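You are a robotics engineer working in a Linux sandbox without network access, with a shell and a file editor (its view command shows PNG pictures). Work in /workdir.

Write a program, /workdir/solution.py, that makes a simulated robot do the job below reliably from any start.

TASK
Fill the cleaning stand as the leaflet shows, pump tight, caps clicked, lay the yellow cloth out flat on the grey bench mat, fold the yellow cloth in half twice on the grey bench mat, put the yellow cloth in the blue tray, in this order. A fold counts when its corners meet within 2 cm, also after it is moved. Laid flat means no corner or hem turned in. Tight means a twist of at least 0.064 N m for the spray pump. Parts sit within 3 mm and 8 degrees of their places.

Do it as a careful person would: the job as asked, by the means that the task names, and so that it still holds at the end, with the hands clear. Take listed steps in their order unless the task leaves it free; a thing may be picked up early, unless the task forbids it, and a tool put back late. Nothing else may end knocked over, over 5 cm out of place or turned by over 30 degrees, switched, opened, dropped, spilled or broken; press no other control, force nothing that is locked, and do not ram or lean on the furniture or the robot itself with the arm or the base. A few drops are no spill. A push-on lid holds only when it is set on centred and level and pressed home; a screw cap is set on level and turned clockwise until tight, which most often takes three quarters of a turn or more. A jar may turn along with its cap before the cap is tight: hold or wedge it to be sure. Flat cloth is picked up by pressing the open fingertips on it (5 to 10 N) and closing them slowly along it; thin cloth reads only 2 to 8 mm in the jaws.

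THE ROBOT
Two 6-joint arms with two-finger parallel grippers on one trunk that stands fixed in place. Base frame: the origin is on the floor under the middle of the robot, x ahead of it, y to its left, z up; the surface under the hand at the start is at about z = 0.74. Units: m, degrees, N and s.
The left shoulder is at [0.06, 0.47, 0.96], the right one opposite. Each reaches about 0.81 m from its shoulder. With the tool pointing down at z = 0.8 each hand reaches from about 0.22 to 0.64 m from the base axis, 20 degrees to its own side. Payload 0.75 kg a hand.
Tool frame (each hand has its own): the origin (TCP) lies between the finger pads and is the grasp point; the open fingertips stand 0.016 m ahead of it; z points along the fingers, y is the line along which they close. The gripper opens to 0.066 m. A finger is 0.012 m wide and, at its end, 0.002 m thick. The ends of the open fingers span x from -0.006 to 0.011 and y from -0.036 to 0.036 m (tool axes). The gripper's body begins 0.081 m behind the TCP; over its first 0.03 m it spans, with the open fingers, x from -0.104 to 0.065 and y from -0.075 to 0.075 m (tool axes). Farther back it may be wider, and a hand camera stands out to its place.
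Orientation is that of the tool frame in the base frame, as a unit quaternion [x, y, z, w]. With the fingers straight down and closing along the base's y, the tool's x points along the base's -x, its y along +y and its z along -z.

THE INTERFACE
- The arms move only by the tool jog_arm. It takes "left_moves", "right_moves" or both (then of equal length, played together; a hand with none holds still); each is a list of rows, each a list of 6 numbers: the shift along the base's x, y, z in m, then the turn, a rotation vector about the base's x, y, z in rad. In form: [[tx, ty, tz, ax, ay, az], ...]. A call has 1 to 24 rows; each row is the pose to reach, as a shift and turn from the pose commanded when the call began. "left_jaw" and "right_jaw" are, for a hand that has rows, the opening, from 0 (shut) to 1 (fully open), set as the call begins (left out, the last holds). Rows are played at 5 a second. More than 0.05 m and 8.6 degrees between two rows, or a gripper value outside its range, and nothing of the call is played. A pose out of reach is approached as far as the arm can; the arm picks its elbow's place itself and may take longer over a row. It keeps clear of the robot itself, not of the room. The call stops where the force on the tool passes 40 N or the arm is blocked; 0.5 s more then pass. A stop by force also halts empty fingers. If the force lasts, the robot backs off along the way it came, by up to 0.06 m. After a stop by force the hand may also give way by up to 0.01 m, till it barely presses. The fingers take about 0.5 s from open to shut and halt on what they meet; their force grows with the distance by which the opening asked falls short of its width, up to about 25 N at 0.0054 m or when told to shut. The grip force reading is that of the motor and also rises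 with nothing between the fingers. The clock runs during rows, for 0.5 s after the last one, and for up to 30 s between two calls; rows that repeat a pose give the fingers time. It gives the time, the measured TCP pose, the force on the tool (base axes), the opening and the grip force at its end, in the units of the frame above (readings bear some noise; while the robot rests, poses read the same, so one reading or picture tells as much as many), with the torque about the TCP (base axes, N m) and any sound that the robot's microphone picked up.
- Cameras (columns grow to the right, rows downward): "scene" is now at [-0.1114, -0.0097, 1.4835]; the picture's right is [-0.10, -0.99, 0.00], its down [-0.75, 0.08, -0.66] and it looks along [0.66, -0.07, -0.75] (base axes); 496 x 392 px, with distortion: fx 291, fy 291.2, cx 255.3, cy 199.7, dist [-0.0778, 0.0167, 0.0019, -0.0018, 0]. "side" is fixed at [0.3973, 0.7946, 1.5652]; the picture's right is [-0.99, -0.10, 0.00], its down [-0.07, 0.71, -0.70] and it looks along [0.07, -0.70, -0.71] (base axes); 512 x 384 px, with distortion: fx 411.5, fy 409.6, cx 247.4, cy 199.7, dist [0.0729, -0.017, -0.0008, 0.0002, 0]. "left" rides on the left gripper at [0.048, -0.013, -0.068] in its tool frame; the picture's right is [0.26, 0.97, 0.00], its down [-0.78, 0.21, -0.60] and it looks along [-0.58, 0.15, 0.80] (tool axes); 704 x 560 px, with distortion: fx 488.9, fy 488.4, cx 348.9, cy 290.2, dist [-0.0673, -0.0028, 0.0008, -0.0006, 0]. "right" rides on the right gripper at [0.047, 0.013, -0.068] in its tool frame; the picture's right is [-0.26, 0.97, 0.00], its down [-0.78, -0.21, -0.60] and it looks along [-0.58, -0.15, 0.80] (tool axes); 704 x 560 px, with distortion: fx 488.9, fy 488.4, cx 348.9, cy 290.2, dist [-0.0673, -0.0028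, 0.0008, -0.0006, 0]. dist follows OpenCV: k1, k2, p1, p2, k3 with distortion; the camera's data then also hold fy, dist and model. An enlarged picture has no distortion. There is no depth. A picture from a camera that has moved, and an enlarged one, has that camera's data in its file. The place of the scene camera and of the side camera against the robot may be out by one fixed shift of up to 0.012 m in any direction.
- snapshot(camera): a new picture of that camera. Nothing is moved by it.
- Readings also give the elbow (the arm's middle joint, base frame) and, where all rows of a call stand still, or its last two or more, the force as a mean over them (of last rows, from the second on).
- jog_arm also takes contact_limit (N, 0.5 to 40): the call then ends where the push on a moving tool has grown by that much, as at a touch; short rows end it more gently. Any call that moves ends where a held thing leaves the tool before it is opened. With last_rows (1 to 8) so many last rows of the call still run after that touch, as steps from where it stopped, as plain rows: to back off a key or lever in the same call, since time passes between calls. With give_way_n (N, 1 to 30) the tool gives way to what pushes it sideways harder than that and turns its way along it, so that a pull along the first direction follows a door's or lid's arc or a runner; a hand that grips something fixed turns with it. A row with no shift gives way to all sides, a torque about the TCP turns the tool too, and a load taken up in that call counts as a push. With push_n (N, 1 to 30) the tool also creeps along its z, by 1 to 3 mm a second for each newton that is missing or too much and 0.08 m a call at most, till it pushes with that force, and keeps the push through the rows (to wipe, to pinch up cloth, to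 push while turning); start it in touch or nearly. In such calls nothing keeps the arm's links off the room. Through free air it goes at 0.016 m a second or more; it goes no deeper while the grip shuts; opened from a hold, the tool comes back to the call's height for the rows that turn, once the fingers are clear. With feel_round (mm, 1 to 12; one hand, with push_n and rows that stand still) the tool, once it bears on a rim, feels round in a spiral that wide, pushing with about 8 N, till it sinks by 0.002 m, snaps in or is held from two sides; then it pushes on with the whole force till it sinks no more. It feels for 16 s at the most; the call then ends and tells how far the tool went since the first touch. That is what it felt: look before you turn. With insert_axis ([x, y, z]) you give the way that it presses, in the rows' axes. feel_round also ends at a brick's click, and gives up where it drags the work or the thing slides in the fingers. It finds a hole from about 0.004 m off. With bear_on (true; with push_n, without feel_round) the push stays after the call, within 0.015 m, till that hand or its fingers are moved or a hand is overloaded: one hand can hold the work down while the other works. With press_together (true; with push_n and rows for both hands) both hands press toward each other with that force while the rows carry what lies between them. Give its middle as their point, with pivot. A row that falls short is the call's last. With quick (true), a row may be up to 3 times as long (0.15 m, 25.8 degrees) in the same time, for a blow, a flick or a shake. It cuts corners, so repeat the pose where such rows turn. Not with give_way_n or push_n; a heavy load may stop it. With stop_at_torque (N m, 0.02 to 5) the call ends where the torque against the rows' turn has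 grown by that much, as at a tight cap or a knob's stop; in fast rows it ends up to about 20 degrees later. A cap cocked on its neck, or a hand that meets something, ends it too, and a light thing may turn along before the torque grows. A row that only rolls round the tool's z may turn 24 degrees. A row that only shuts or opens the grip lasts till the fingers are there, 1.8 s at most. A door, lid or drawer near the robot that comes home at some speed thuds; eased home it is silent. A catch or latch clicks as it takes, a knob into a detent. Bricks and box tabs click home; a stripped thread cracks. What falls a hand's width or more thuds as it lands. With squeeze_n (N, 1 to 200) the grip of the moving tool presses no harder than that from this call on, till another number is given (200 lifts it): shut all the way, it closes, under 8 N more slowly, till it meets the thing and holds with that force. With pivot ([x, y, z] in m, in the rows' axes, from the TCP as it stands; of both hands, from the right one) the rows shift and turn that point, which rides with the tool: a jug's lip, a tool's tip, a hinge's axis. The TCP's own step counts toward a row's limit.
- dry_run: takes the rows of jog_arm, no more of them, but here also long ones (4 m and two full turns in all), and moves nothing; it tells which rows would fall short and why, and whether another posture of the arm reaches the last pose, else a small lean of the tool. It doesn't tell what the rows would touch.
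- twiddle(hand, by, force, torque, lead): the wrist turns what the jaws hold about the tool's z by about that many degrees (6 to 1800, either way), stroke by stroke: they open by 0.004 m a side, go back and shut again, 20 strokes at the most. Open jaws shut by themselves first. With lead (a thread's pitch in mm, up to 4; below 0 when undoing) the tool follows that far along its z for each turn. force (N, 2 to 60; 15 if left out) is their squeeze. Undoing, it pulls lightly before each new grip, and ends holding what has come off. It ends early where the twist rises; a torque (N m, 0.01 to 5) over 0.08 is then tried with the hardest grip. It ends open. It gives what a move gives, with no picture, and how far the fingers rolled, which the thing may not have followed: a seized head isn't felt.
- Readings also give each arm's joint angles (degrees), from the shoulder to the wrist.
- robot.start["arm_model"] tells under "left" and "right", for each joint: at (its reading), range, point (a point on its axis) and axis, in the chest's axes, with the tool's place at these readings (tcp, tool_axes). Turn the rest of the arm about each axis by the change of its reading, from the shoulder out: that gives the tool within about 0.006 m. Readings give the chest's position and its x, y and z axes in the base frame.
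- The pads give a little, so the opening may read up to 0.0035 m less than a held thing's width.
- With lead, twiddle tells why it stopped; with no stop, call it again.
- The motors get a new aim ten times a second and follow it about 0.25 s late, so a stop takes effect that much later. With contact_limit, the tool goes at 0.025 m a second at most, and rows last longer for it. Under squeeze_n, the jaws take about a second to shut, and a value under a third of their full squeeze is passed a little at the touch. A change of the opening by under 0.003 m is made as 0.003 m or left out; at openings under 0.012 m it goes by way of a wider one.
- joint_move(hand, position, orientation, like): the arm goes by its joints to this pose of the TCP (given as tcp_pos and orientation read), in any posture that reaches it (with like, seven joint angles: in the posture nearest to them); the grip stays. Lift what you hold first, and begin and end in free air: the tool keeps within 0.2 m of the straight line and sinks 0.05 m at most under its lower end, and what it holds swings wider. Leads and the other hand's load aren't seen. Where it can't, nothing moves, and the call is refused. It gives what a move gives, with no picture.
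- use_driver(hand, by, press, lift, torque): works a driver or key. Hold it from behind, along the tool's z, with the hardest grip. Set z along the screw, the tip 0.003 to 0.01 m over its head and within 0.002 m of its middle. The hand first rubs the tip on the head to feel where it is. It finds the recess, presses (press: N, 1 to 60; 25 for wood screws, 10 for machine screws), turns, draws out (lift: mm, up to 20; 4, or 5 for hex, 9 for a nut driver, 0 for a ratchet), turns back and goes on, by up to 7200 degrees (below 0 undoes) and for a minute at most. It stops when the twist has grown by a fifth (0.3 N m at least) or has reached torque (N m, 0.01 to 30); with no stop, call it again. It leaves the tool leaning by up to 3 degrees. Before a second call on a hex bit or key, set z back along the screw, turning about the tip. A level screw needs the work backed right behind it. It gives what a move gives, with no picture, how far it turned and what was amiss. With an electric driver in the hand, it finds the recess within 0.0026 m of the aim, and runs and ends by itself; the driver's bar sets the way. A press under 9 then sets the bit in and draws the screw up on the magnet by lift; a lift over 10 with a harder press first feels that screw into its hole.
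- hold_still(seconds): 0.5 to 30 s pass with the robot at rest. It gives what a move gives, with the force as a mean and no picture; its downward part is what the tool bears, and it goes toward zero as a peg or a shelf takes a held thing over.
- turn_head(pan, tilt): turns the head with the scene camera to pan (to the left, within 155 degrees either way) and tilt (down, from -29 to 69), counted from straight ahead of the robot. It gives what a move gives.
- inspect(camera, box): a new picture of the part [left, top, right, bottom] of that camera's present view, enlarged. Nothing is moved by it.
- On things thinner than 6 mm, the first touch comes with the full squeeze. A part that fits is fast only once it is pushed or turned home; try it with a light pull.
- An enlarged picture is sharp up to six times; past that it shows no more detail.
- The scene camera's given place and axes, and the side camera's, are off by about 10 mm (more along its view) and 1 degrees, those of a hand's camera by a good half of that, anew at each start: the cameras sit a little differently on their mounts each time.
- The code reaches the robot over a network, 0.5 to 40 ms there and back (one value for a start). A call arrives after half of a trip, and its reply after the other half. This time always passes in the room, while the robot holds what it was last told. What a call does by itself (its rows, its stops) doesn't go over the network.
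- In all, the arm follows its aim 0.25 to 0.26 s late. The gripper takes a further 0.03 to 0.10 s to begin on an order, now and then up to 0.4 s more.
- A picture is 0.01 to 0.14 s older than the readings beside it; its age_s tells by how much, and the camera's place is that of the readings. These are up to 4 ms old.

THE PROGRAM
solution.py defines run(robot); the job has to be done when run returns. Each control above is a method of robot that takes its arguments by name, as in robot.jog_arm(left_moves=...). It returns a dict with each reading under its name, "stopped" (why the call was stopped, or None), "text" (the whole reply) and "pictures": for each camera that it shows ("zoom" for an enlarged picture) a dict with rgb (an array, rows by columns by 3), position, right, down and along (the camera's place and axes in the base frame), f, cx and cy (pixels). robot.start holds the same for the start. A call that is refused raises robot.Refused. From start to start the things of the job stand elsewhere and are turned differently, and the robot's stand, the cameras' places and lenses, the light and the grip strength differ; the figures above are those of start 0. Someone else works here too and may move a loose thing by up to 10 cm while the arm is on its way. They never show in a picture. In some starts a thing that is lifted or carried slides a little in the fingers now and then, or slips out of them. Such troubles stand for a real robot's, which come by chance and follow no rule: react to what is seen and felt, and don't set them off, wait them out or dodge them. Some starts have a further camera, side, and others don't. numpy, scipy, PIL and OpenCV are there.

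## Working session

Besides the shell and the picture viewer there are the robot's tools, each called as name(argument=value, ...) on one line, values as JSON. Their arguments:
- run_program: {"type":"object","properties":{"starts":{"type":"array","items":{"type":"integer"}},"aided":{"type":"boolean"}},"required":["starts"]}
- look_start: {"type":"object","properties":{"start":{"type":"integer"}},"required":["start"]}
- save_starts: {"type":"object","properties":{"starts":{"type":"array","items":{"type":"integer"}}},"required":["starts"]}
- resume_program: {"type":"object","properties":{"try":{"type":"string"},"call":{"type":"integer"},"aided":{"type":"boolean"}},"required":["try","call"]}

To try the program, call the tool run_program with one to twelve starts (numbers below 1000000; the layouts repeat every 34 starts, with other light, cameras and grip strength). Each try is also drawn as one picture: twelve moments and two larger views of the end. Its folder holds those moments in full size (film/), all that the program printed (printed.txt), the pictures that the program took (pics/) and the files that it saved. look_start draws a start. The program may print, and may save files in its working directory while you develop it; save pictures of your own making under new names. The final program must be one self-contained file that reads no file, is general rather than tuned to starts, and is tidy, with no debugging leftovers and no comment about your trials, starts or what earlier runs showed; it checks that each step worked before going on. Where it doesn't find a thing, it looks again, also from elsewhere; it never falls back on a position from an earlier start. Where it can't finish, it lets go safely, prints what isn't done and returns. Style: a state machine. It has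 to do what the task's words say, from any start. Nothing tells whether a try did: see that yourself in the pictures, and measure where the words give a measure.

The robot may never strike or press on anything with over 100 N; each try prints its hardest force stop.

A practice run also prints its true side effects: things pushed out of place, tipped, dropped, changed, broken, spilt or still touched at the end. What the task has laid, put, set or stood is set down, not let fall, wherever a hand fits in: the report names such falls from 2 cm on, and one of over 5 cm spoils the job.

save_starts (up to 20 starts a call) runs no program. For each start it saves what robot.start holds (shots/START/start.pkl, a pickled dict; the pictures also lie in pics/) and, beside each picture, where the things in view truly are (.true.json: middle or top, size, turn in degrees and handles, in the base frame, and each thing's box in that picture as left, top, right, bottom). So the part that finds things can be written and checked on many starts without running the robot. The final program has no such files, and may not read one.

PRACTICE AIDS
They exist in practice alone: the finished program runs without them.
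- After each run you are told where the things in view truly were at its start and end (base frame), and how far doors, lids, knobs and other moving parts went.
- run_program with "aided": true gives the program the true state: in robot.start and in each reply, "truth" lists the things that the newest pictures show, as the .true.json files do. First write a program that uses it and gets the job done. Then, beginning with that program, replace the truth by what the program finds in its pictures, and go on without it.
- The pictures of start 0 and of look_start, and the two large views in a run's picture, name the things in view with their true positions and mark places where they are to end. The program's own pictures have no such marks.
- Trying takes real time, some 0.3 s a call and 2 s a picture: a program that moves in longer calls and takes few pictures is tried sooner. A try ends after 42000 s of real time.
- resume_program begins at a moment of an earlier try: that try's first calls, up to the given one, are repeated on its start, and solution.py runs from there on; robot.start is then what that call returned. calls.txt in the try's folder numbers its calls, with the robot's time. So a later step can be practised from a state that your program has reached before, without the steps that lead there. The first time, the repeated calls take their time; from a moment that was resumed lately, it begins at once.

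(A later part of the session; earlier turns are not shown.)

```bash
cd /workdir; cat parts/p40_arm.py parts/p55_things.py
```

```text
# ---------------------------------------------------------------- moving the arms

ROW_SHIFT, ROW_TURN, MOST_ROWS = 0.048, 8.3 * DEG, 24
COMPLIANCE = np.array([0.25, 0.14, 0.13, 0.8, 0.8, 5.0]) * DEG  # of each joint, per N m


def straight(hand, start, end, step):
    """Poses on the straight way, turning the way round that the wrist can go."""
    move = start.offset_to(end)
    if length(move[3:]) > 1.5:
        halfway = forward(hand, (inverse(hand, start) + inverse(hand, end)) / 2).R
        move[3:] = min(move[3:], move[3:] - 2 * np.pi * unit(move[3:]),
                       key=lambda way: length(rotvec_of(turn(way / 2) @ start.R @ halfway.T)))
    return [Pose(start.p + move[:3] * s, turn(move[3:] * s) @ start.R) for s in eased(move, step)]


def by_joints(hand, start, end, step):
    """Poses on the way on which all joints turn evenly."""
    first, last = inverse(hand, start), inverse(hand, end)
    move = np.r_[start.offset_to(end)[:3], (last - first)[3:] * 1.2]
    return [forward(hand, first + (last - first) * s) for s in eased(move, step)]


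def eased(move, step):
    """The shares of a move that its rows reach; a fast move ends on a short row."""
    rows = max(length(move[:3]) / step, length(move[3:]) / (7.5 * DEG))
    count = max(1, int(np.ceil(rows)))
    shares = np.arange(1, count + 1) / count
    return np.r_[shares[:-1], 1 - 0.2 / count, 1] if rows > 0.5 and step > 0.015 else shares


class Arm:
    """One arm: where it truly is, and how far its soft, rubbing joints have to be led."""

    def __init__(self, hand, calibration, reply):
        self.hand = hand
        self.calibration = calibration
        self.read(reply)
        self.aim = self.q.copy()
        self.lean = np.zeros(6)
        self.anchored = False

    def read(self, reply):
        self.q = read_joints(self.hand, reply)
        self.width = reply[self.hand + "_grip_width"]

    @property
    def pose(self):
        return forward(self.hand, self.q + self.calibration.offsets(self.hand))

    def give(self, q):
        """How far each joint sags under its aim, and the half width of its friction band."""
        _, wrist, tool, axes = chain(self.hand, q)
        lever = (length((wrist - SHOULDER[self.hand])[:2]) + length((tool.p - SHOULDER[self.hand])[:2])) / 2
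        hanging = -np.cross(axes[3:5], tool.p - wrist)[:, 2]
        sag = np.array([0, 3.0 * lever - 0.15, 0.4, 1.7 * hanging[0], 1.7 * hanging[1] - 0.05, 0])
        band = np.array([0.2, 0.45 + 1.6 * lever, 0.5, 0.35, 0.3, 0.3])
        return sag * DEG, band * DEG

    def aims_along(self, poses):
        """Joint aims that lead the true tool through the poses."""
        aims, place = [], self.q.copy()
        for pose in poses:
            q = inverse(self.hand, pose) - self.calibration.offsets(self.hand)
            sag, band = self.give(q)
            moves = np.abs(q - place) > 0.25 * DEG
            self.lean = np.where(moves, np.sign(q - place), self.lean * [0.5, 1, 0.8, 0.5, 0.5, 0.5])
            place = np.where(moves, q, place)
            aims.append(q - sag + self.lean * band)
        return aims

    def bearing_down(self, force):
        """The change of the joints' aims that makes a blocked tool press straight down with that force."""
        return COMPLIANCE * jacobian(self.hand, self.q)[2] * -force


class Cell:
    """The robot with both arms and its cameras."""

    def __init__(self, robot):
        self.robot = robot
        self.calibration = Calibration()
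        self.arms = {hand: Arm(hand, self.calibration, robot.start) for hand in HANDS}
        self.lens = dict(robot.start["pictures"])
        self.heard = ""

    def call(self, control, **arguments):
        try:
            reply = getattr(self.robot, control)(**arguments)
        except self.robot.Refused as refusal:
            raise Trouble(f"{control} was refused: {refusal}") from refusal
        for arm in self.arms.values():
            if arm.hand + "_tcp_pos" in reply:
                arm.read(reply)
        self.heard += reply["text"]
        return reply

    def anchor(self, hand, pose):
        """Go there by the joints, through free air; afterwards the commanded pose is known."""
        arm = self.arms[hand]
        aim = arm.aims_along([pose])[-1]
        commanded = forward(hand, aim)
        self.call("joint_move", hand=hand, position=commanded.p.tolist(),
                  orientation=Rotation.from_matrix(commanded.R).as_quat().tolist())
        arm.aim, arm.anchored = aim, True

    def play(self, aims, jaws=None, **options):
        """Send joint aims, a list for each hand, as rows; returns why the robot stopped, if it did."""
        count = max(len(own) for own in aims.values())
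        rows = {hand: [self.arms[hand].aim] for hand in aims}
        for k in range(count):
            ends = {hand: own[min(k, len(own) - 1)] for hand, own in aims.items()}
            steps = [forward(hand, rows[hand][-1]).offset_to(forward(hand, ends[hand])) for hand in aims]
            parts = int(max(max(length(s[:3]) / ROW_SHIFT, length(s[3:]) / ROW_TURN) for s in steps)) + 1
            for hand in aims:
                rows[hand] += list(np.linspace(rows[hand][-1], ends[hand], parts + 1)[1:])
        pending = {hand: own[1:] for hand, own in rows.items()}
        stopped = None
        while any(pending.values()) and not stopped:
            arguments = dict(options)
            for hand in aims:
                arm, batch = self.arms[hand], pending[hand][:MOST_ROWS]
                start = forward(hand, arm.aim)
                arguments[hand + "_moves"] = [start.offset_to(forward(hand, aim)).tolist() for aim in batch]
                if jaws and hand in jaws:
                    arguments[hand + "_jaw"] = float(np.clip(jaws[hand] / JAW_SPAN, 0, 1))
                arm.aim, pending[hand] = batch[-1], pending[hand][MOST_ROWS:]
            stopped = self.call("jog_arm", **arguments)["stopped"]
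        if stopped:
            for hand in aims:
                self.lose_anchor(hand)
        return stopped

    def lose_anchor(self, hand):
        """The robot has changed the arm's aim by itself, to about where the arm is."""
        arm = self.arms[hand]
        arm.aim, arm.anchored = arm.q.copy(), False

    def follow(self, paths, jaws=None, **options):
        """Lead the hands through lists of true poses."""
        stopped = self.play({hand: self.arms[hand].aims_along(path) for hand, path in paths.items()}, jaws, **options)
        if stopped:
            raise Trouble("the move was stopped: " + stopped)

    def move(self, hand, pose, step=0.04, jaw=None, **options):
        self.move_both({hand: pose}, step, None if jaw is None else {hand: jaw}, **options)

    def move_both(self, poses, step=0.04, jaws=None, **options):
        self.follow({hand: straight(hand, self.arms[hand].pose, pose, step) for hand, pose in poses.items()}, jaws, **options)

    def grip(self, jaws, rows=1, **options):
        """Stand still while the fingers go to these openings."""
        self.play({hand: [self.arms[hand].aim] * rows for hand in jaws}, jaws, **options)

    def view(self, camera, around=None, margin=0.0):
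        """A new picture, or the part of it around some points, enlarged, with a margin in metres."""
        if around is None:
            picture = self.lens[camera] = self.call("snapshot", camera=camera)["pictures"][camera]
        else:
            whole, points = self.placed(camera, self.lens[camera]), np.reshape(around, (-1, 3))
            pixels = whole.project(points)
            half = np.ptp(pixels, axis=0) / 2 + margin / whole.pixel_size(points.mean(0))
            half = whole.size * np.clip((half / whole.size).max(), 1 / 12, 0.5)
            middle = np.clip((pixels.min(0) + pixels.max(0)) / 2, half, whole.size - half)
            box = np.rint(np.r_[middle - half, middle + half]).astype(int).tolist()
            picture = self.call("inspect", camera=camera, box=box)["pictures"]["zoom"]
        view = self.placed(camera, picture)
        view.postures = {hand: (arm.q, arm.width) for hand, arm in self.arms.items()}
        self.hide_arms(view)
        return view

    def placed(self, camera, picture):
        basis = given_pose(picture) if camera == "scene" else self.arms[camera].q
        return View(picture, camera, basis, self.calibration.camera_pose(camera, basis))

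    def hide_arms(self, view):
        pieces = []
        for hand, (q, width) in view.postures.items():
            pieces += arm_pieces(hand, q + self.calibration.offsets(hand), width)[:6 if hand == view.camera else None]
        hide_pieces(view, pieces)


def looking_at(hand, place, yaw, target):
    """The tool pose at this place whose camera has the target between and above the fingers."""
    pose = Pose(place, tool_down(yaw))
    for _ in range(3):
        camera = pose * CAMERA_MOUNT[hand]
        pose.R = turn_between(camera.R @ unit([0, -0.08, 1]), unit(target - camera.p)) @ pose.R
    return pose


# ---------------------------------------------------------------- the things of the job

class Rest:
    """A way in which a thing may rest on the table, with the spots of colour that it then shows.

    A spot is (x, y, z, radius, colour) in mm, before the thing is turned to one of its yaws; the
    radius brings the spot round to the side that faces the camera. Blanks are spots just beside
    the thing, which lack its first colour.
    """

    def __init__(self, pose, spots, blanks, yaws=(0,)):
        self.pose, self.spots, self.yaws = pose, spots, np.array(yaws) * DEG
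        self.blanks = [(x, y, *spots[0][2:]) for x, y in blanks]


def around(reach):
    return [(reach, 0), (-reach, 0), (0, reach), (0, -reach)]


def standing(shape, bands, foot=0):
    spots = [(0, 0, foot + z, radius, colour) for radius, z, colour in bands]
    return Rest(Pose(UP * foot * MM, np.eye(3)), spots, around(shape.radius / MM + 12))


def in_block(shape, bands):
    return standing(shape, bands, HOLE_FLOOR / MM)


def upside_down(shape, bands):
    return Rest(Pose(UP * shape.height, rot_y(np.pi)), standing(shape, bands).spots, around(shape.radius / MM + 12))


def lying(shape, bands, pitch=0):
    R = rot_y((90 + pitch) * DEG)
    lowest = (shape.profile[:, 1] * R[2, 2] - shape.profile[:, 0] * np.cos(pitch * DEG)).min()
    pose = Pose([-bands[0][1] * MM, 0, -lowest], R)
    spots = [(*(pose.world(UP * z * MM) / MM), 0, colour) for _, z, colour in bands]
    return Rest(pose, spots, around(shape.radius / MM + 12)[2:], range(0, 360, 10))


def head_down(shape, bands):
    return lying(shape, bands, 4)


class Part:
    """A loose part: its shape, its bands of colour as (radius, height, colour), and its rests, the likeliest first.

    Each grip is (height on the part, distance ahead of the TCP) in mm; only the first serves for mounting it.
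    """

    def __init__(self, shape, bands, rests, grips, squeeze):
        self.shape, self.bands, self.squeeze = shape, bands, squeeze
        self.rests = [rest(shape, bands) for rest in rests]
        self.grips = np.array(grips) * MM
        self.skin = shape.skin()


class Grip:
    """A hold on a part, with the fingers leaning off its axis; held is the part's pose in the tool's axes."""

    def __init__(self, name, lean, height, ahead, aside=0.003):
        self.name, self.part, self.height = name, PARTS[name], height
        self.width = 2 * self.part.shape.radius_at(height)
        R = rot_y(np.pi + lean)
        self.held = Pose([aside, 0, ahead] - R[:, 2] * height, R)

    def opening(self, gap):
        return min(self.width + gap, JAW_SPAN)


HOLE_FLOOR = 4 * MM
PARTS = {
    "dust blower": Part(
        Turned([(14.3, 0), (14.8, 1), (14.8, 21.4), (20, 32.4), (22.8, 43.6), (21.8, 55.4), (15.6, 67.4),
                (6.4, 76.5), (5.4, 78.4), (4.7, 86.1), (2.4, 92.2), (1.6, 118)], [(5.4, 78.4)]),
        [(22, 48, "orange"), (14.8, 12, "orange"), (12, 70, "orange"), (4, 86, "dark")],
        (standing, lying), grips=[(46, 7)], squeeze=10),
    "dust brush": Part(
        Turned([(6.7, 0), (6.7, 84.4), (8.3, 99.4), (8, 106.2), (4.2, 110)], [(6.7, 70), (6.7, 84.4)]),
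        [(6.7, 40, "red"), (6.7, 60, "red"), (8, 98, "dark")],
        (in_block, lying), grips=[(60, 6)], squeeze=18),
    "green cap": Part(
        Turned([(12.6, 0), (12.6, 15), (11.8, 16)], [(11.8, 16)], 1.5),
        [(0, 15, "green"), (12.6, 7, "green")],
        (standing, lying, upside_down), grips=[(9.5, 11)], squeeze=20),
    "blue cap": Part(
        Turned([(11, 0), (11, 19.1), (9.5, 21.5)], [(9.5, 21.5)], 1.5),
        [(0, 20, "blue"), (11, 9, "blue")],
        (standing, lying, upside_down), grips=[(12.5, 10)], squeeze=20),
    "spray bottle": Part(
        Turned([(15.8, 0), (16.8, 1), (16.8, 61.2), (16.6, 63.6), (14.4, 68.4), (8.5, 71.8), (8.5, 81.6)],
               [(16.8, 25.4), (16.8, 59.2), (6.2, 81.6)]),
        [(16.8, 34, "navy"), (16.8, 52, "navy"), (13, 69, "white")],
        (standing, lying), grips=[(48, 5)], squeeze=15),
    "spray pump": Part(
        Turned([(1.3, 0), (1.3, 45), (3.6, 48.5), (3.6, 58.5), (11.2, 58.5), (11.2, 70.5), (9, 72), (9, 76),
                (6.6, 76.5), (6.6, 88.5)], spacing=1.5),
        [(11.2, 65, "dark"), (6.6, 85, "white"), (1.3, 25, "white")],
        (head_down,), grips=[(64.5, 10), (84, 12.5)], squeeze=20),
    "swab tube": Part(
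        Turned([(11.7, 0), (12.2, 0.7), (12.2, 66.8), (10.8, 67.8), (10.8, 75)], [(12.2, 29.2), (12.2, 59)]),
        [(0, 75, "white"), (12.2, 14, "dim")],
        (standing, lying), grips=[(52, 6)], squeeze=15),
}

# Where each part goes, in the leaflet's order: on what, how high on it, and the height of the rim that it passes.
MOUNTS = {"spray bottle": ("stand", 4, 26.5), "spray pump": ("spray bottle", 19.5, 81.6),
          "blue cap": ("spray pump", 71, 88.5), "dust brush": ("stand", 4, 26.5), "swab tube": ("stand", 4, 26.5),
          "green cap": ("swab tube", 66.5, 75), "dust blower": ("stand", 4, 26.5)}
HOLES = {"spray bottle": (-62.3, 4.4, 17.5), "dust brush": (-14, 4.4, 7.2),
         "swab tube": (22, 4.4, 12.4), "dust blower": (68.2, 4.4, 15.3)}
UNTURNED = Pose(np.zeros(3), np.eye(3))
FIXTURES = {
    "stand": (Slab((200, 67, 26.5), 5, list(HOLES.values())),
              Rest(UNTURNED, [(x, y, 26, 0, "dark") for x in range(-90, 91, 36) for y in (-20, 0, 25)],
                   [(x, y) for x in (-80, 0, 80) for y in (-70, 45)] + [(x, y) for x in (-114, 114) for y in (-15, 15)],
                   range(-126, -53, 3))),
    "block": (Slab((110, 48, 24), 4),
              Rest(UNTURNED, [(x, y, 22, 0, "wood") for x in (-46, 0, 46) for y in (-16, 16)],
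                   [(x, y) for x in (-40, 40) for y in (-50, 50)] + [(-70, 0), (70, 0)], range(-180, 0, 5))),
    "tray": (Slab((210, 210, 22), 14, spacing=6),
             Rest(UNTURNED, [(x, y, 14, 0, "blue") for x in (-88, 0, 88) for y in (-88, 0, 88)],
                  around(124), range(-45, 45, 5))),
}
POST, POST_PLACE = Turned([(11, 0), (11, 64)]), np.array([30, 0, 0]) * MM
LEAFLET, LEAFLET_LEAN = Slab((282, 420, 4), 0, spacing=12), 20 * DEG
```

```bash
cd /workdir; cat parts/p65_bench.py parts/p70_plan.py parts/p72_mover.py
```

```text
# ---------------------------------------------------------------- the bench

PARKED = {"left": Pose([0.22, 0.56, 1.05], tool_down(0)), "right": Pose([0.24, -0.52, 1.05], tool_down(0))}
# Viewpoints round the stand: x from the stand, y, z and the hand's yaw in degrees.
VIEWPOINTS = {"left": [(-0.20, 0.46, 0.97, -50), (-0.30, 0.34, 1.03, -80), (-0.26, 0.17, 0.96, -5),
                       (-0.08, 0.10, 0.96, 60), (-0.07, 0.34, 0.99, -55)],
              "right": [(-0.07, -0.12, 0.96, 40), (-0.08, -0.12, 1.08, 120), (-0.07, -0.30, 0.96, 120),
                        (-0.23, -0.30, 1.02, 30), (-0.29, -0.14, 0.98, 70)]}


class Bench:
    """Where the things on the bench are, and how much room there is between them."""

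    def __init__(self, cell):
        self.cell = cell
        self.things = {}
        self.mounted = set()
        self.mat = np.ones(CELLS.shape[:2], bool)
        self.heap = np.zeros(CELLS.shape[:2])

    def survey(self):
        """Look round the stand with all cameras, calibrate them, and find everything."""
        cell = self.cell
        cell.call("turn_head", pan=3, tilt=50)
        wide = cell.view("scene")
        guesses = likely_poses(FIXTURES["stand"][1], [wide], find_mat([wide]), 1)
        if not guesses:
            raise Trouble("the stand is not in sight")
        stand = guesses[0][1].p + UP * 0.03
        views = [cell.view("scene", stand + [-0.1, 0, 0], 0.27), cell.view("scene", stand + [0.1, -0.04, 0.08], 0.22)]
        for spots in zip(*VIEWPOINTS.values()):
            cell.move_both({hand: looking_at(hand, [stand[0] + x, y, z], yaw * DEG, stand + [0.02, 0, 0.02])
                            for hand, (x, y, z, yaw) in zip(VIEWPOINTS, spots)}, 0.045, dict.fromkeys(HANDS, JAW_SPAN))
            views += [cell.view(hand) for hand in HANDS]
        support = cell.calibration.solve(views)
        cell.move_both(PARKED, 0.045)
        if any(sum(count >= 12 for view, count in zip(views, support) if view.camera == camera) < least
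               for camera, least in (("scene", 1), ("left", 3), ("right", 3))):
            raise Trouble("the cameras do not see enough of the same features")
        wide.pose = cell.calibration.camera_pose("scene", wide.basis)
        for view in views + [wide]:
            cell.hide_arms(view)
        self.mat = find_mat([wide])
        self.things = {"leaflet": find_leaflet(cell.calibration.landmarks, at_height(stand, TABLE), self.mat, wide)}
        views += self.overview()
        for name in list(FIXTURES) + list(PARTS):
            if not self.locate(name, views) and name in ("stand", "tray"):
                raise Trouble(f"the {name} is not in sight")

    def mat_point(self, ahead, right):
        """The point of the mat that far from its near left corner."""
        cells = CELLS[self.mat]
        return np.array([cells[:, 0].min() + ahead, cells[:, 1].max() - right, TABLE])

    def overview(self):
        """Enlarged pictures of the whole mat; they also tell where the cloth lies."""
        views = [self.cell.view("scene", self.mat_point(0.21, right), 0.2) for right in (0.17, 0.46, 0.72)]
        self.mark_cloth(views)
        return views

    def mark_cloth(self, views):
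        cloth = ndimage.binary_opening(votes(views, CELLS, 8, 0, "yellow") > 0.4)
        self.heap = np.minimum(0.006 * cloth + ndimage.distance_transform_edt(cloth) * CELL, 0.055)

    def open_cells(self, but):
        """The cells on and beside the mat on which no other thing is known to stand."""
        allowed = ndimage.binary_dilation(self.mat, iterations=4)
        for name, thing in self.things.items():
            if name == "leaflet":
                local = thing.pose.local(CELLS)
                allowed &= (local[..., 2] > 0) | (np.abs(local[..., 1]) > LEAFLET.size[1] / 2)
            elif name != but and {name, but} - {"block", "post", "dust brush"}:
                allowed &= thing.distance(CELLS + UP * 0.011) > 0.004
        return allowed

    def others(self, *but):
        return [thing for name, thing in self.things.items() if name not in but]

    def locate(self, name, views):
        """Search the views for a thing, in each way that it may rest; returns whether it was found."""
        shape, *rests = FIXTURES[name] if name in FIXTURES else (PARTS[name].shape, *PARTS[name].rests)
        allowed, matches = self.open_cells(name), []
        for rest in rests:
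            colour, edges, thing = search(shape, rest, views, allowed, self.others(name, "post"))
            if colour > 0.2 and edges > 0.33:
                matches.append((edges * colour ** 0.3, thing))
                if edges > 0.6:
                    break
        if not matches:
            self.things.pop(name, None)
            return False
        thing = self.things[name] = max(matches, key=lambda match: match[0])[1]
        if name == "dust brush" and "block" in self.things and "post" not in self.things:
            block = self.things["block"].pose.p
            self.things["post"] = Thing(POST, Pose(at_height(2 * block - thing.pose.p, TABLE), np.eye(3)))
        return True

    def forget(self, name):
        self.things.pop(name, None)
        self.mounted.discard(name)

    def refresh(self):
        """Check that the loose parts are where they were, and search for those that are not."""
        views = self.overview()
        for name in PARTS:
            if name in self.things and name not in self.mounted:
                share = colour_share(name, self.things[name], views, self.others())
                if share is not None and share < 0.3:
                    del self.things[name]
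        for name in PARTS:
            if name not in self.things:
                self.locate(name, views)

    def room(self, points, ignore=()):
        """How far each of the points keeps from the things."""
        heap = cell_values(self.heap, points) * ("cloth" not in ignore)
        room = np.where(heap > 0, np.maximum(points[:, 2] - TABLE - heap, 0.004), 1.0)
        for name, thing in self.things.items():
            if name not in ignore:
                room = np.minimum(room, thing.distance(points))
        return room

    def arm_room(self, hand, pose, width, ignore=()):
        """How far the arm keeps from everything; the fingers may come nearer than the rest, and reach the table."""
        points = arm_skin(hand, pose, width)
        fingers, rest = points[:len(FINGER_SKIN)], points[len(FINGER_SKIN):]
        rest = rest[(rest[:, 2] < TABLE + 0.18) | (self.things["leaflet"].distance(rest) < 0.05)]
        room = min(self.room(fingers, ignore).min(), 3 * (fingers[:, 2].min() - TABLE) + 0.008)
        return min(room, self.room(rest, ignore).min() - 0.006, rest[:, 2].min() - TABLE - 0.01) if len(rest) else room


# ---------------------------------------------------------------- planning grips and routes

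HOVER = Pose([0.018, 0, -0.06], np.eye(3))
PICKING_GAPS, LEAVING_GAPS = (0.02, 0.008), (0.009,)
LEAST_ROOM, GOOD_ROOM = 0.0005, 0.012


def posture_cost(hand, pose):
    """How awkward the arm's posture is, counted like degrees of lean."""
    q = inverse(hand, pose) / DEG
    return abs(q[5]) / 20 + abs(q[3]) / 8 + max(0, 36 - q[2]) * 0.7 + max(0, q[4] - 105)


def pulled_in(hand, pose):
    """The pose, brought toward the shoulder if the arm falls short of it."""
    inward = unit((SHOULDER[hand] - pose.p) * [1, 1, 0])
    for shift in np.arange(0, 0.15, 0.005):
        if inverse(hand, pose.shifted(inward * shift))[2] > 20 * DEG:
            break
    return pose.shifted(inward * shift)


class Stance:
    """A tool pose round a part, with the gap that the open fingers leave, and what it costs."""

    def __init__(self, cost, tool=None, gap=0.0):
        self.cost, self.tool, self.gap = cost, tool, gap


class Transfer:
    """A way to take a part from one pose to another."""

    def __init__(self, cost, hand, grip, pick, place):
        self.cost, self.hand, self.grip, self.pick, self.place = cost + pick.cost + place.cost, hand, grip, pick, place


def grips_between(name, start, end, mounting):
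    """The grips, with their costs, that may serve to take a part from one pose to the other."""
    part, upright = PARTS[name], [abs(pose.R[2, 2]) > 0.7 for pose in (start, end)]
    if all(upright):
        leans = [(abs(lean) * (1 if lean >= 0 else 1.5), lean) for lean in range(-40, 41, 5)]
    elif any(upright):
        leans = [(abs(size - 46) + 12 * (lean > 0), lean) for size in range(38, 71, 8) for lean in (-size, size)]
    else:
        leans = [(abs(size - 90), lean) for size in (66, 90, 110) for lean in (-size, size)]
    grips = []
    for k, (height, ahead) in enumerate(part.grips[:1 if mounting else None]):
        if not all(upright):
            ahead = max(ahead, 0.018 - part.shape.radius_at(height))
        grips += [(cost + 15 * k, Grip(name, lean * DEG, height, ahead)) for cost, lean in leans]
    return sorted(grips, key=lambda pair: pair[0])


class Planner:
    """Finds grips and routes that the arms can reach and that keep clear of the things."""

    def __init__(self, bench):
        self.bench = bench

    def stance(self, hand, grip, pose, gaps, rise, worst=np.inf, base=None):
        """The best stance round the axis of a part at that pose, which has to go up or down by rise there."""
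        if abs(pose.R[2, 2]) > 0.7:
            rolls = [(0, roll) for roll in np.arange(0, 360, 12) * DEG]
        else:
            upward = bearing(pose.R.T @ UP * np.sign(-grip.held.R[2, 0]))
            rolls = [(abs(off) * 0.7, upward + off * DEG) for off in (-30, -15, 0, 15, 30)]
        tools = [(cost, pose * Pose(np.zeros(3), rot_z(roll)) * grip.held.inverse()) for cost, roll in rolls]
        tools = [(cost + posture_cost(hand, tool), tool) for cost, tool in tools if tool.R[2, 2] < -0.3 and all(
            within_reach(hand, near) for near in (tool, tool.shifted(UP * rise), tool * HOVER))]
        best, ignore = Stance(worst), [grip.name, base]
        for (cost, tool), gap in itertools.product(sorted(tools, key=lambda pair: pair[0]), gaps):
            cost += (gaps[0] - gap) / MM
            if cost < best.cost:
                room = GOOD_ROOM
                for near in (tool, tool.toward(tool * HOVER, 0.4), tool * HOVER, tool.shifted(UP * rise)):
                    room = room if room < LEAST_ROOM else min(room, self.bench.arm_room(hand, near, grip.opening(gap), ignore))
                cost += 30 * (1 - room / GOOD_ROOM) + 40 * (room < 0.003)
                if room >= LEAST_ROOM and cost < best.cost:
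                    best = Stance(cost, tool, gap)
        return best

    def transfer(self, name, start, end, rise, worst=np.inf):
        """The best single transfer of a part between two poses, or None; it has a rise where it is mounted."""
        best, base = None, MOUNTS[name][0] if rise and MOUNTS[name][0] in PARTS else None
        for (cost, grip), hand in itertools.product(grips_between(name, start, end, rise > 0), HANDS):
            limit = (best.cost if best else worst) - cost
            if limit > 0:
                place = self.stance(hand, grip, end, LEAVING_GAPS, rise + 0.025, limit, base)
                pick = place.tool and self.stance(hand, grip, start, PICKING_GAPS, 0.03, limit - place.cost)
                if pick and pick.tool:
                    best = Transfer(cost, hand, grip, pick, place)
        return best

    def free_spots(self, name):
        """Roomy places on the mat that both hands reach, the nearest to the stand first."""
        bench = self.bench
        cells = CELLS[::8, ::8][ndimage.binary_erosion(bench.mat & (bench.heap == 0), iterations=10)[::8, ::8]]
        cells = cells[(bench.room(cells + UP * 0.02, [name]) > 0.055) & (cells[:, 0] > 0.27)]
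        far = np.max([length((cells - SHOULDER[hand])[:, :2]) for hand in HANDS], 0)
        return cells[np.argsort(far + 0.3 * length(cells - bench.things["stand"].pose.p))]

    def relay(self, name, start, end, rise):
        """The first of two transfers by way of a free spot on the mat, or None."""
        rest, best = PARTS[name].rests[0 if name != "dust brush" else 1], None
        for spot in self.free_spots(name)[:40:4]:
            for yaw in rest.yaws[::4]:
                between = Pose(spot, rot_z(yaw)) * rest.pose
                second = self.transfer(name, between, end, rise, best.cost if best else np.inf)
                first = second and self.transfer(name, start, between, 0, best.cost - second.cost if best else np.inf)
                if first:
                    first.cost += second.cost
                    best = first
            if best and best.cost < 70:
                break
        return best

    def route(self, hand, start, goal, width, load=None, step=0.04):
        """Poses that go up as far as is needed, across, and down to the goal; load is the grip on a part."""
        cargo = load.held.world(load.part.skin) if load else np.zeros((0, 3))
        ignore, lowest = [load.name] if load else [], np.r_[cargo, finger_skin(width)]

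        def room(pose):
            own = self.bench.arm_room(hand, pose, width, ignore)
            return min(own, self.bench.room(pose.world(cargo), ignore).min(), pose.world(cargo)[:, 2].min() - TABLE) if load else own

        at_ends = [min(room(pose), 0.016) - 0.003 for pose in (start, goal)]
        for level in np.arange(0.02, 0.3, 0.02):
            tops = [pulled_in(hand, pose.shifted(UP * max(0, TABLE + level - pose.world(lowest)[:, 2].min())))
                    for pose in (start, goal)]
            if any(room(pose) < least for end, top, least in zip((start, goal), tops, at_ends)
                   for pose in straight(hand, end, top, 0.015)):
                continue
            for way in (straight, by_joints):
                probes = way(hand, *tops, 0.015)
                if all(within_reach(hand, pose, 10 * DEG) for pose in probes) and all(
                        room(pose) > min(0.016, *(least + 0.4 * length(pose.p - end.p) for end, least in zip((start, goal), at_ends)))
                        for pose in probes):
                    legs = [straight(hand, start, tops[0], 0.03), way(hand, *tops, step), straight(hand, tops[1], goal, 0.03)]
                    return [leg for leg, (a, b) in zip(legs, ((start, tops[0]), tops, (tops[1], goal)))
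                            if leg is legs[1] or length(a.p - b.p) > 0.002]
        raise Trouble(f"the {hand} hand finds no clear route")


class Mover:
    """Takes the hands through free air."""

    def __init__(self, bench):
        self.bench, self.cell, self.planner = bench, bench.cell, Planner(bench)

    def travel(self, goals, width=None, load=None):
        """Go to a pose for each hand, on a clear route; load is the grip on a part that comes along."""
        arms, paths = self.cell.arms, {}
        for hand, goal in goals.items():
            legs = self.planner.route(hand, arms[hand].pose, goal, max(arms[hand].width, width or 0), load)
            paths[hand] = [pose for leg in legs for pose in leg + leg[-1:]][:-1]
        self.cell.follow(paths, None if width is None else dict.fromkeys(goals, width))
        for hand, goal in goals.items():
            if length(arms[hand].pose.p - goal.p) > 0.009:
                self.cell.anchor(hand, goal)
            if length(arms[hand].pose.p - goal.p) > 0.014:
                raise Trouble(f"the {hand} hand falls short")

    def park(self, hands=HANDS):
        away = {hand: PARKED[hand] for hand in hands if length(self.cell.arms[hand].pose.p - PARKED[hand].p) > 0.03}
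        if away:
            self.travel(away)

    def withdraw(self, hand):
        """Take an empty hand up and away, from wherever it has come to a stop."""
        arm = self.cell.arms[hand]
        if length(arm.pose.p - PARKED[hand].p) > 0.03:
            high = pulled_in(hand, (arm.pose * HOVER).shifted(UP * max(0, TABLE + 0.15 - arm.pose.p[2])))
            self.cell.play({hand: arm.aims_along(straight(hand, arm.pose, arm.pose * HOVER, 0.012)
                                                 + straight(hand, arm.pose * HOVER, high, 0.025))})
            self.cell.anchor(hand, high)
            try:
                self.park([hand])
            except Trouble:
                self.cell.anchor(hand, PARKED[hand])
```

```bash
cd /workdir; cat parts/p75_stand.py parts/p80_outline.py
```

```text
# ---------------------------------------------------------------- filling the stand

CLICK_FORCES = (6, 12, 18, 24, 30)
COLLAR_GRIP = 0.0645, 0.011, 0.001
NUDGES = np.array([[0, 0, 0], [0, 0, 0], [1, 1, 0], [-1, -1, 0], [1, -1, 0], [-1, 1, 0]]) * MM


def seat_of(name, base):
    return base.pose * Pose(np.r_[HOLES.get(name, (0, 0))[:2], MOUNTS[name][1]] * MM, np.eye(3))


def entry_of(name):
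    return (MOUNTS[name][2] - MOUNTS[name][1]) * MM


def wobble(shift, rise, tilt):
    return twists(np.diag([shift, shift, rise]), np.eye(3)[:2] * tilt)


class Fitter(Mover):
    """Picks the parts up and mounts them."""

    def __init__(self, bench):
        super().__init__(bench)
        self.hand, self.load, self.origin = "left", None, None

    @property
    def arm(self):
        return self.cell.arms[self.hand]

    def use(self, hand):
        self.park(set(HANDS) - {hand})
        self.hand = hand

    def glide(self, *legs):
        """Go straight from pose to pose; each leg is a pose and the length of the rows that lead to it."""
        starts = [self.arm.pose] + [pose for pose, _ in legs]
        self.cell.follow({self.hand: [pose for start, (end, step) in zip(starts, legs)
                                      for pose in straight(self.hand, start, end, step)]})

    def plan(self, name):
        """The next transfer of a part, and whether it leads to the part's seat."""
        start, end = self.bench.things[name].pose, seat_of(name, self.bench.things[MOUNTS[name][0]])
        end = Pose(end.p, np.eye(3))
        direct = self.planner.transfer(name, start, end, entry_of(name))
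        if direct and direct.cost < 90:
            return direct, True
        relay = self.planner.relay(name, start, end, entry_of(name))
        if not direct and not relay:
            raise Trouble(f"no grip on the {name} is within reach")
        return (relay, False) if relay and (not direct or relay.cost < direct.cost) else (direct, True)

    def hover_over(self, grip, tool, gap):
        """Go near a part with open fingers, and look whether and exactly where it is; returns the tool pose to suit."""
        name = grip.name
        thing = self.bench.things[name]
        before = thing.pose
        self.travel({self.hand: tool * HOVER}, grip.opening(gap))
        views, others = [self.cell.view(self.hand)], self.bench.others(name)
        found = Thing(thing.shape, before)
        if name in self.bench.mounted:
            edges = fit_edges(found, views, wobble(1.5 * MM, 1.5 * MM, 2 * DEG), others)
        else:
            edges = home_in(found, views, others)
        colour = colour_share(name, found, views, others)
        note("  hover", name, edges, colour, before.offset_to(found.pose)[:3] * 1e3)
        if edges < (0.3 if colour is None or colour > 0.25 else 0.55):
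            self.bench.forget(name)
            raise Trouble(f"the {name} is not where it was")
        thing.pose = found.pose
        if is_lying(thing):
            return found.pose * before.inverse() * tool
        return tool.shifted(found.point(grip.height) - before.world(UP * grip.height))

    def close_on(self, grip, tool):
        """Bring the open fingers round a part and shut them on it."""
        opening = self.arm.width
        self.glide((tool.toward(tool * HOVER, 0.25), 0.025), (tool, 0.008))
        note("  at", self.arm.pose.offset_to(tool)[:3] * 1e3)
        if length(self.arm.pose.p - tool.p) > 0.007:
            raise Trouble(f"the fingers did not get round the {grip.name}")
        self.cell.grip({self.hand: 0}, 2, squeeze_n=grip.part.squeeze)
        note("  width", self.arm.width * 1e3, grip.width * 1e3)
        if not 0.65 * grip.width < self.arm.width < grip.width + 0.004:
            self.let_go(opening)
            raise Trouble(f"the fingers did not close on the {grip.name}")

    def pick(self, transfer):
        grip = transfer.grip
        self.use(transfer.hand)
        self.close_on(grip, self.hover_over(grip, transfer.pick.tool, transfer.pick.gap))
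        part = self.bench.things.pop(grip.name)
        axis = self.arm.pose.R.T @ part.pose.R[:, 2] * [1, 0, 1]
        middle = self.arm.pose.local(part.point(grip.height)) * [1, 0, 1]
        grip.held = Pose(middle - unit(axis) * grip.height, turn_between(grip.held.R[:, 2], axis) @ grip.held.R)
        self.load, self.origin = grip, self.arm.pose
        self.glide((self.arm.pose.shifted(UP * 0.03), 0.012))
        self.check_hold()

    def check_hold(self):
        grip = self.load
        if self.arm.width < grip.width * 0.4:
            self.load = None
            raise Trouble(f"the {grip.name} has slipped out of the fingers")

    def carry(self, goal):
        self.travel({self.hand: goal}, load=self.load)
        self.check_hold()

    def let_go(self, width):
        """Open the fingers and draw them back."""
        self.cell.grip({self.hand: width}, squeeze_n=200)
        self.load = None
        clear = self.arm.pose * HOVER
        self.glide((self.arm.pose.toward(clear, 0.3), 0.01), (clear, 0.025))
        if not self.arm.anchored:
            self.cell.anchor(self.hand, clear)

    def set_down(self, tool, place):
        """Put the load down at a place on the bench, with the tool about at that pose."""
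        grip = self.load
        self.carry(tool.shifted(UP * 0.028))
        self.refit_load([self.cell.view(self.hand)])
        self.glide((self.tool_for(place).shifted(-UP * 0.002), 0.007))
        self.let_go(grip.opening(0.012))
        self.bench.things[grip.name] = Thing(grip.part.shape, place)
        if home_in(self.bench.things[grip.name], [self.cell.view(self.hand)], self.bench.others(grip.name)) < 0.45:
            self.bench.forget(grip.name)
            raise Trouble(f"the {grip.name} did not stay where it was put")

    def tool_for(self, place):
        """The tool pose, turned as little as may be, that holds the load's axis on that of the place."""
        held, tool = self.load.held, self.arm.pose
        R = turn_between(tool.R @ held.R[:, 2], place.R[:, 2]) @ tool.R
        return Pose(place.p - R @ held.p, R)

    def refit_load(self, views):
        """Find how the part sits in the fingers now."""
        grip, held, tool, others = self.load, self.load.held, self.arm.pose, self.bench.others()
        thing, pivot = Thing(grip.part.shape, tool * held), tool.R @ held.R[:, 2] * grip.height
        x, y, z = tool.R.T
        freedom = twists([x * 1.5 * MM, y * 0.5 * MM, z * 1.5 * MM], [y * 2.5 * DEG, x * 0.7 * DEG, z * 0.7 * DEG], pivot)
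        edges = fit_edges(thing, views, freedom, others)
        if edges < 0.6:
            other = Thing(thing.shape, tool * held)
            for step in (2.0, 1.0):
                steps = np.arange(-6, 7)[:, None] * step
                take_best(other, views, grid_of(twists(steps * x * MM), twists(steps * z * MM),
                                                twists(turns=steps * y * 2 * DEG, about=pivot)), others, step * MM)
            edges, thing = max((edges, thing), (fit_edges(other, views, freedom, others) - 0.03, other), key=lambda pair: pair[0])
        note("  in hand", edges, (tool.inverse() * thing.pose).p * 1e3 - held.p * 1e3,
             angle_between(thing.pose.R[:, 2], tool.R @ held.R[:, 2]) / DEG)
        grip.held = tool.inverse() * thing.pose

    def sight_seat(self):
        """Look at the held part and its seat together; returns the seat as the hand's camera has it."""
        bench, name = self.bench, self.load.name
        base_name = MOUNTS[name][0]
        base = bench.things[base_name]
        rim = seat_of(name, base).p + UP * entry_of(name)
        views = [self.cell.view(self.hand), self.cell.view("scene", rim + UP * 0.02, 0.07)]
        others = bench.others(base_name) + [Thing(PARTS[name].shape, self.arm.pose * self.load.held)]
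        if base_name != "stand":
            note("  base", fit_edges(base, views, wobble(0.7 * MM, 0.5 * MM, 1 * DEG), others))
        near = Thing(base.shape, base.pose)
        e1 = fit_edges(near, views[:1], twists(np.diag([1.5, 1.5, 0.5]) * MM), others)
        far = Thing(base.shape, near.pose)
        e2 = fit_edges(far, views[1:], twists(views[1].pose.R.T[:2] * 2 * MM), others)
        note("  sight", e1, e2, (near.pose.p - base.pose.p) * 1e3, (far.pose.p - near.pose.p) * 1e3)
        views[1].pose = views[1].pose.shifted(near.pose.p - far.pose.p)
        self.refit_load(views)
        return seat_of(name, near)

    def insert(self):
        """Lower the load into its seat; where it lands on the rim, lift it, look and try again."""
        entry = entry_of(self.load.name)
        caught = max(entry - 0.008, 0)
        self.cell.heard = ""
        for nudge in NUDGES:
            seat = self.sight_seat()
            goal = self.tool_for(Pose(seat.p + nudge, np.eye(3)))
            self.glide((goal.shifted(UP * (entry + 0.006)), 0.008), (goal.shifted(UP * caught), 0.004))
            note("  caught", goal.shifted(UP * caught).offset_to(self.arm.pose)[:3] * 1e3)
            if self.arm.pose.p[2] < goal.p[2] + caught + 0.005:
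                self.glide((goal.shifted(-UP * 0.0015), 0.005))
                note("  in", goal.offset_to(self.arm.pose)[:3] * 1e3)
                if self.arm.pose.p[2] < goal.p[2] + 0.005:
                    return seat
            self.glide((goal.shifted(UP * (entry + 0.012)), 0.008))
            self.check_hold()
        raise Trouble(f"the {self.load.name} does not go into its place")

    def press_home(self):
        """Press the cap straight down, harder and harder, till it clicks; returns whether it did."""
        rest = self.arm.aim
        for force in CLICK_FORCES:
            if "snap" in self.cell.heard or not self.arm.anchored:
                break
            self.cell.play({self.hand: [rest + self.arm.bearing_down(force)] * 2})
            note("  press", force, self.arm.pose.p * 1e3, TAP.last[self.hand + "_contact_force"])
        if self.arm.anchored:
            self.cell.play({self.hand: [rest]})
        return "snap" in self.cell.heard

    def check_mount(self, name, seat):
        """Look whether the part sits in its place; if it leans or stands proud there, note how."""
        views = [self.cell.view(self.hand), self.cell.view("scene", seat.p + UP * 0.04, 0.07)]
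        thing, others, axis = Thing(PARTS[name].shape, seat), self.bench.others(name), seat.R[:, 2]
        take_best(thing, views, twists(np.outer(np.arange(-3, 9) * MM, axis)), others)
        edges = fit_edges(thing, views, wobble(1 * MM, 1.5 * MM, 2.5 * DEG), others)
        if edges < 0.55:
            other, leans = Thing(thing.shape, seat), np.arange(-24, 25, 4)[:, None] * DEG
            take_best(other, views, grid_of(twists(np.outer(np.arange(0, 26, 3) * MM, axis)),
                                            *(twists(turns=leans * way, about=axis * 0.012) for way in np.eye(3)[:2])),
                      others, 2 * MM)
            edges, thing = max((edges, thing), (fit_edges(other, views, wobble(2 * MM, 2 * MM, 3 * DEG), others) - 0.08, other),
                               key=lambda pair: pair[0])
        note("  mounted", name, edges, (thing.pose.p - seat.p) * 1e3, angle_between(thing.pose.R[:, 2], UP) / DEG)
        if edges < 0.42:
            self.bench.forget(name)
            raise Trouble(f"the {name} is not in its place")
        self.bench.things[name] = thing
        if length(thing.pose.p - seat.p) > 0.0045 or angle_between(thing.pose.R[:, 2], UP) > 7 * DEG:
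            self.bench.mounted.discard(name)
            raise Trouble(f"the {name} does not sit right")
        self.bench.mounted.add(name)

    def screwing_stroke(self):
        """A grip on the pump's collar from above, and the longest clockwise run of tool poses that is clear."""
        pump, best = self.bench.things["spray pump"], (0, None, None)
        for lean in (0, 6, 12, 18):
            grip = Grip("spray pump", lean * DEG, *COLLAR_GRIP)
            tools = [Pose(pump.point(grip.height) - UP * grip.height, rot_z(-yaw)) * grip.held.inverse()
                     for yaw in np.arange(0, 360, 8) * DEG]
            clear = [all(within_reach("left", pose) and self.bench.arm_room(
                "left", pose, grip.opening(0.014), ["spray pump", "spray bottle"]) > 0.003 for pose in (tool, tool * HOVER))
                for tool in tools]
            for fits, run in itertools.groupby(zip(clear * 2, tools * 2), key=lambda pair: pair[0]):
                run = [tool for _, tool in run]
                if fits and len(run) - lean > best[0]:
                    best = len(run) - lean, grip, run
        if not best[1]:
            raise Trouble("the hand has no room to turn the pump")
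        return best[1:]


# ---------------------------------------------------------------- seeing the cloth

CLOTH_SIDE, CLOTH_TOP = 0.30, TABLE + 0.003
OUTLINE_STEP = 0.002


def cloth_mask(view):
    """The pixels of the largest yellow patch."""
    redness, blueness, bright = np.moveaxis(tones(view), -1, 0)
    yellow = (blueness < -0.4) & (redness > -0.15) & (redness < 0.1 - 0.22 * blueness) & (bright > -1.8)
    yellow = cv2.morphologyEx(yellow.astype(np.uint8), cv2.MORPH_OPEN, np.ones((3, 3)))
    count, labels, stats, _ = cv2.connectedComponentsWithStats(yellow)
    if count < 2 or stats[1:, cv2.CC_STAT_AREA].max() < 300:
        raise Trouble("the cloth is not in sight")
    return ndimage.binary_fill_holes(labels == 1 + stats[1:, cv2.CC_STAT_AREA].argmax())


class Corner:
    """A corner of the cloth's outline: where it is, the ways along its two edges, and how like a sewn corner it is."""

    def __init__(self, points, index):
        self.index, self.place = index, points[index]
        near, far = (points.take(index + np.array([steps, -steps]), 0, mode="wrap") for steps in (5, 22))
        self.edges = unit(far - near)
        self.inward = unit(self.edges.sum(0))
        self.tip_angle, self.angle = angle_between(*(near - self.place)), angle_between(*(far - self.place))
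        self.quality = ramp(self.tip_angle, 140 * DEG, 100 * DEG) * ramp(self.angle, 135 * DEG, 100 * DEG)


class Outline:
    """The cloth's outline on the table, anticlockwise, as one picture shows it."""

    def __init__(self, view, height=CLOTH_TOP):
        self.view, self.mask = view, cloth_mask(view)
        pixels = max(cv2.findContours(self.mask.astype(np.uint8), cv2.RETR_EXTERNAL, cv2.CHAIN_APPROX_NONE)[0], key=len)[:, 0]
        self.whole = view.shows(pixels, 2).all()
        points = view.on_level(ndimage.gaussian_filter1d(pixels.astype(float), 1.2, 0, mode="wrap"), height)
        area = np.cross(points, np.roll(points, -1, 0))[:, 2].sum() / 2
        points, self.area = points[::int(np.sign(area))], abs(area)
        run = np.r_[0, np.cumsum(length(np.diff(points, axis=0)))]
        self.points = np.array([np.interp(np.arange(0, run[-1], OUTLINE_STEP), run, axis) for axis in points.T]).T
        self.middle = (self.points.min(0) + self.points.max(0)) / 2
        bend = sum(self.bends(steps) for steps in (4, 8, 14)) / 3
        peaks = np.flatnonzero((bend == ndimage.maximum_filter1d(bend, 25, mode="wrap")) & (bend > 35 * DEG))
        self.corners = [Corner(self.points, index) for index in peaks]

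    def bends(self, steps):
        """How far the outline turns left at each point, taken over so many steps either way."""
        before, after = self.points - np.roll(self.points, steps, 0), np.roll(self.points, -steps, 0) - self.points
        return np.arctan2(np.cross(before, after)[:, 2], (before * after).sum(1))

    def run_between(self, first, second):
        """The length of the outline from one corner on to the other."""
        return (second.index - first.index) % len(self.points) * OUTLINE_STEP
```

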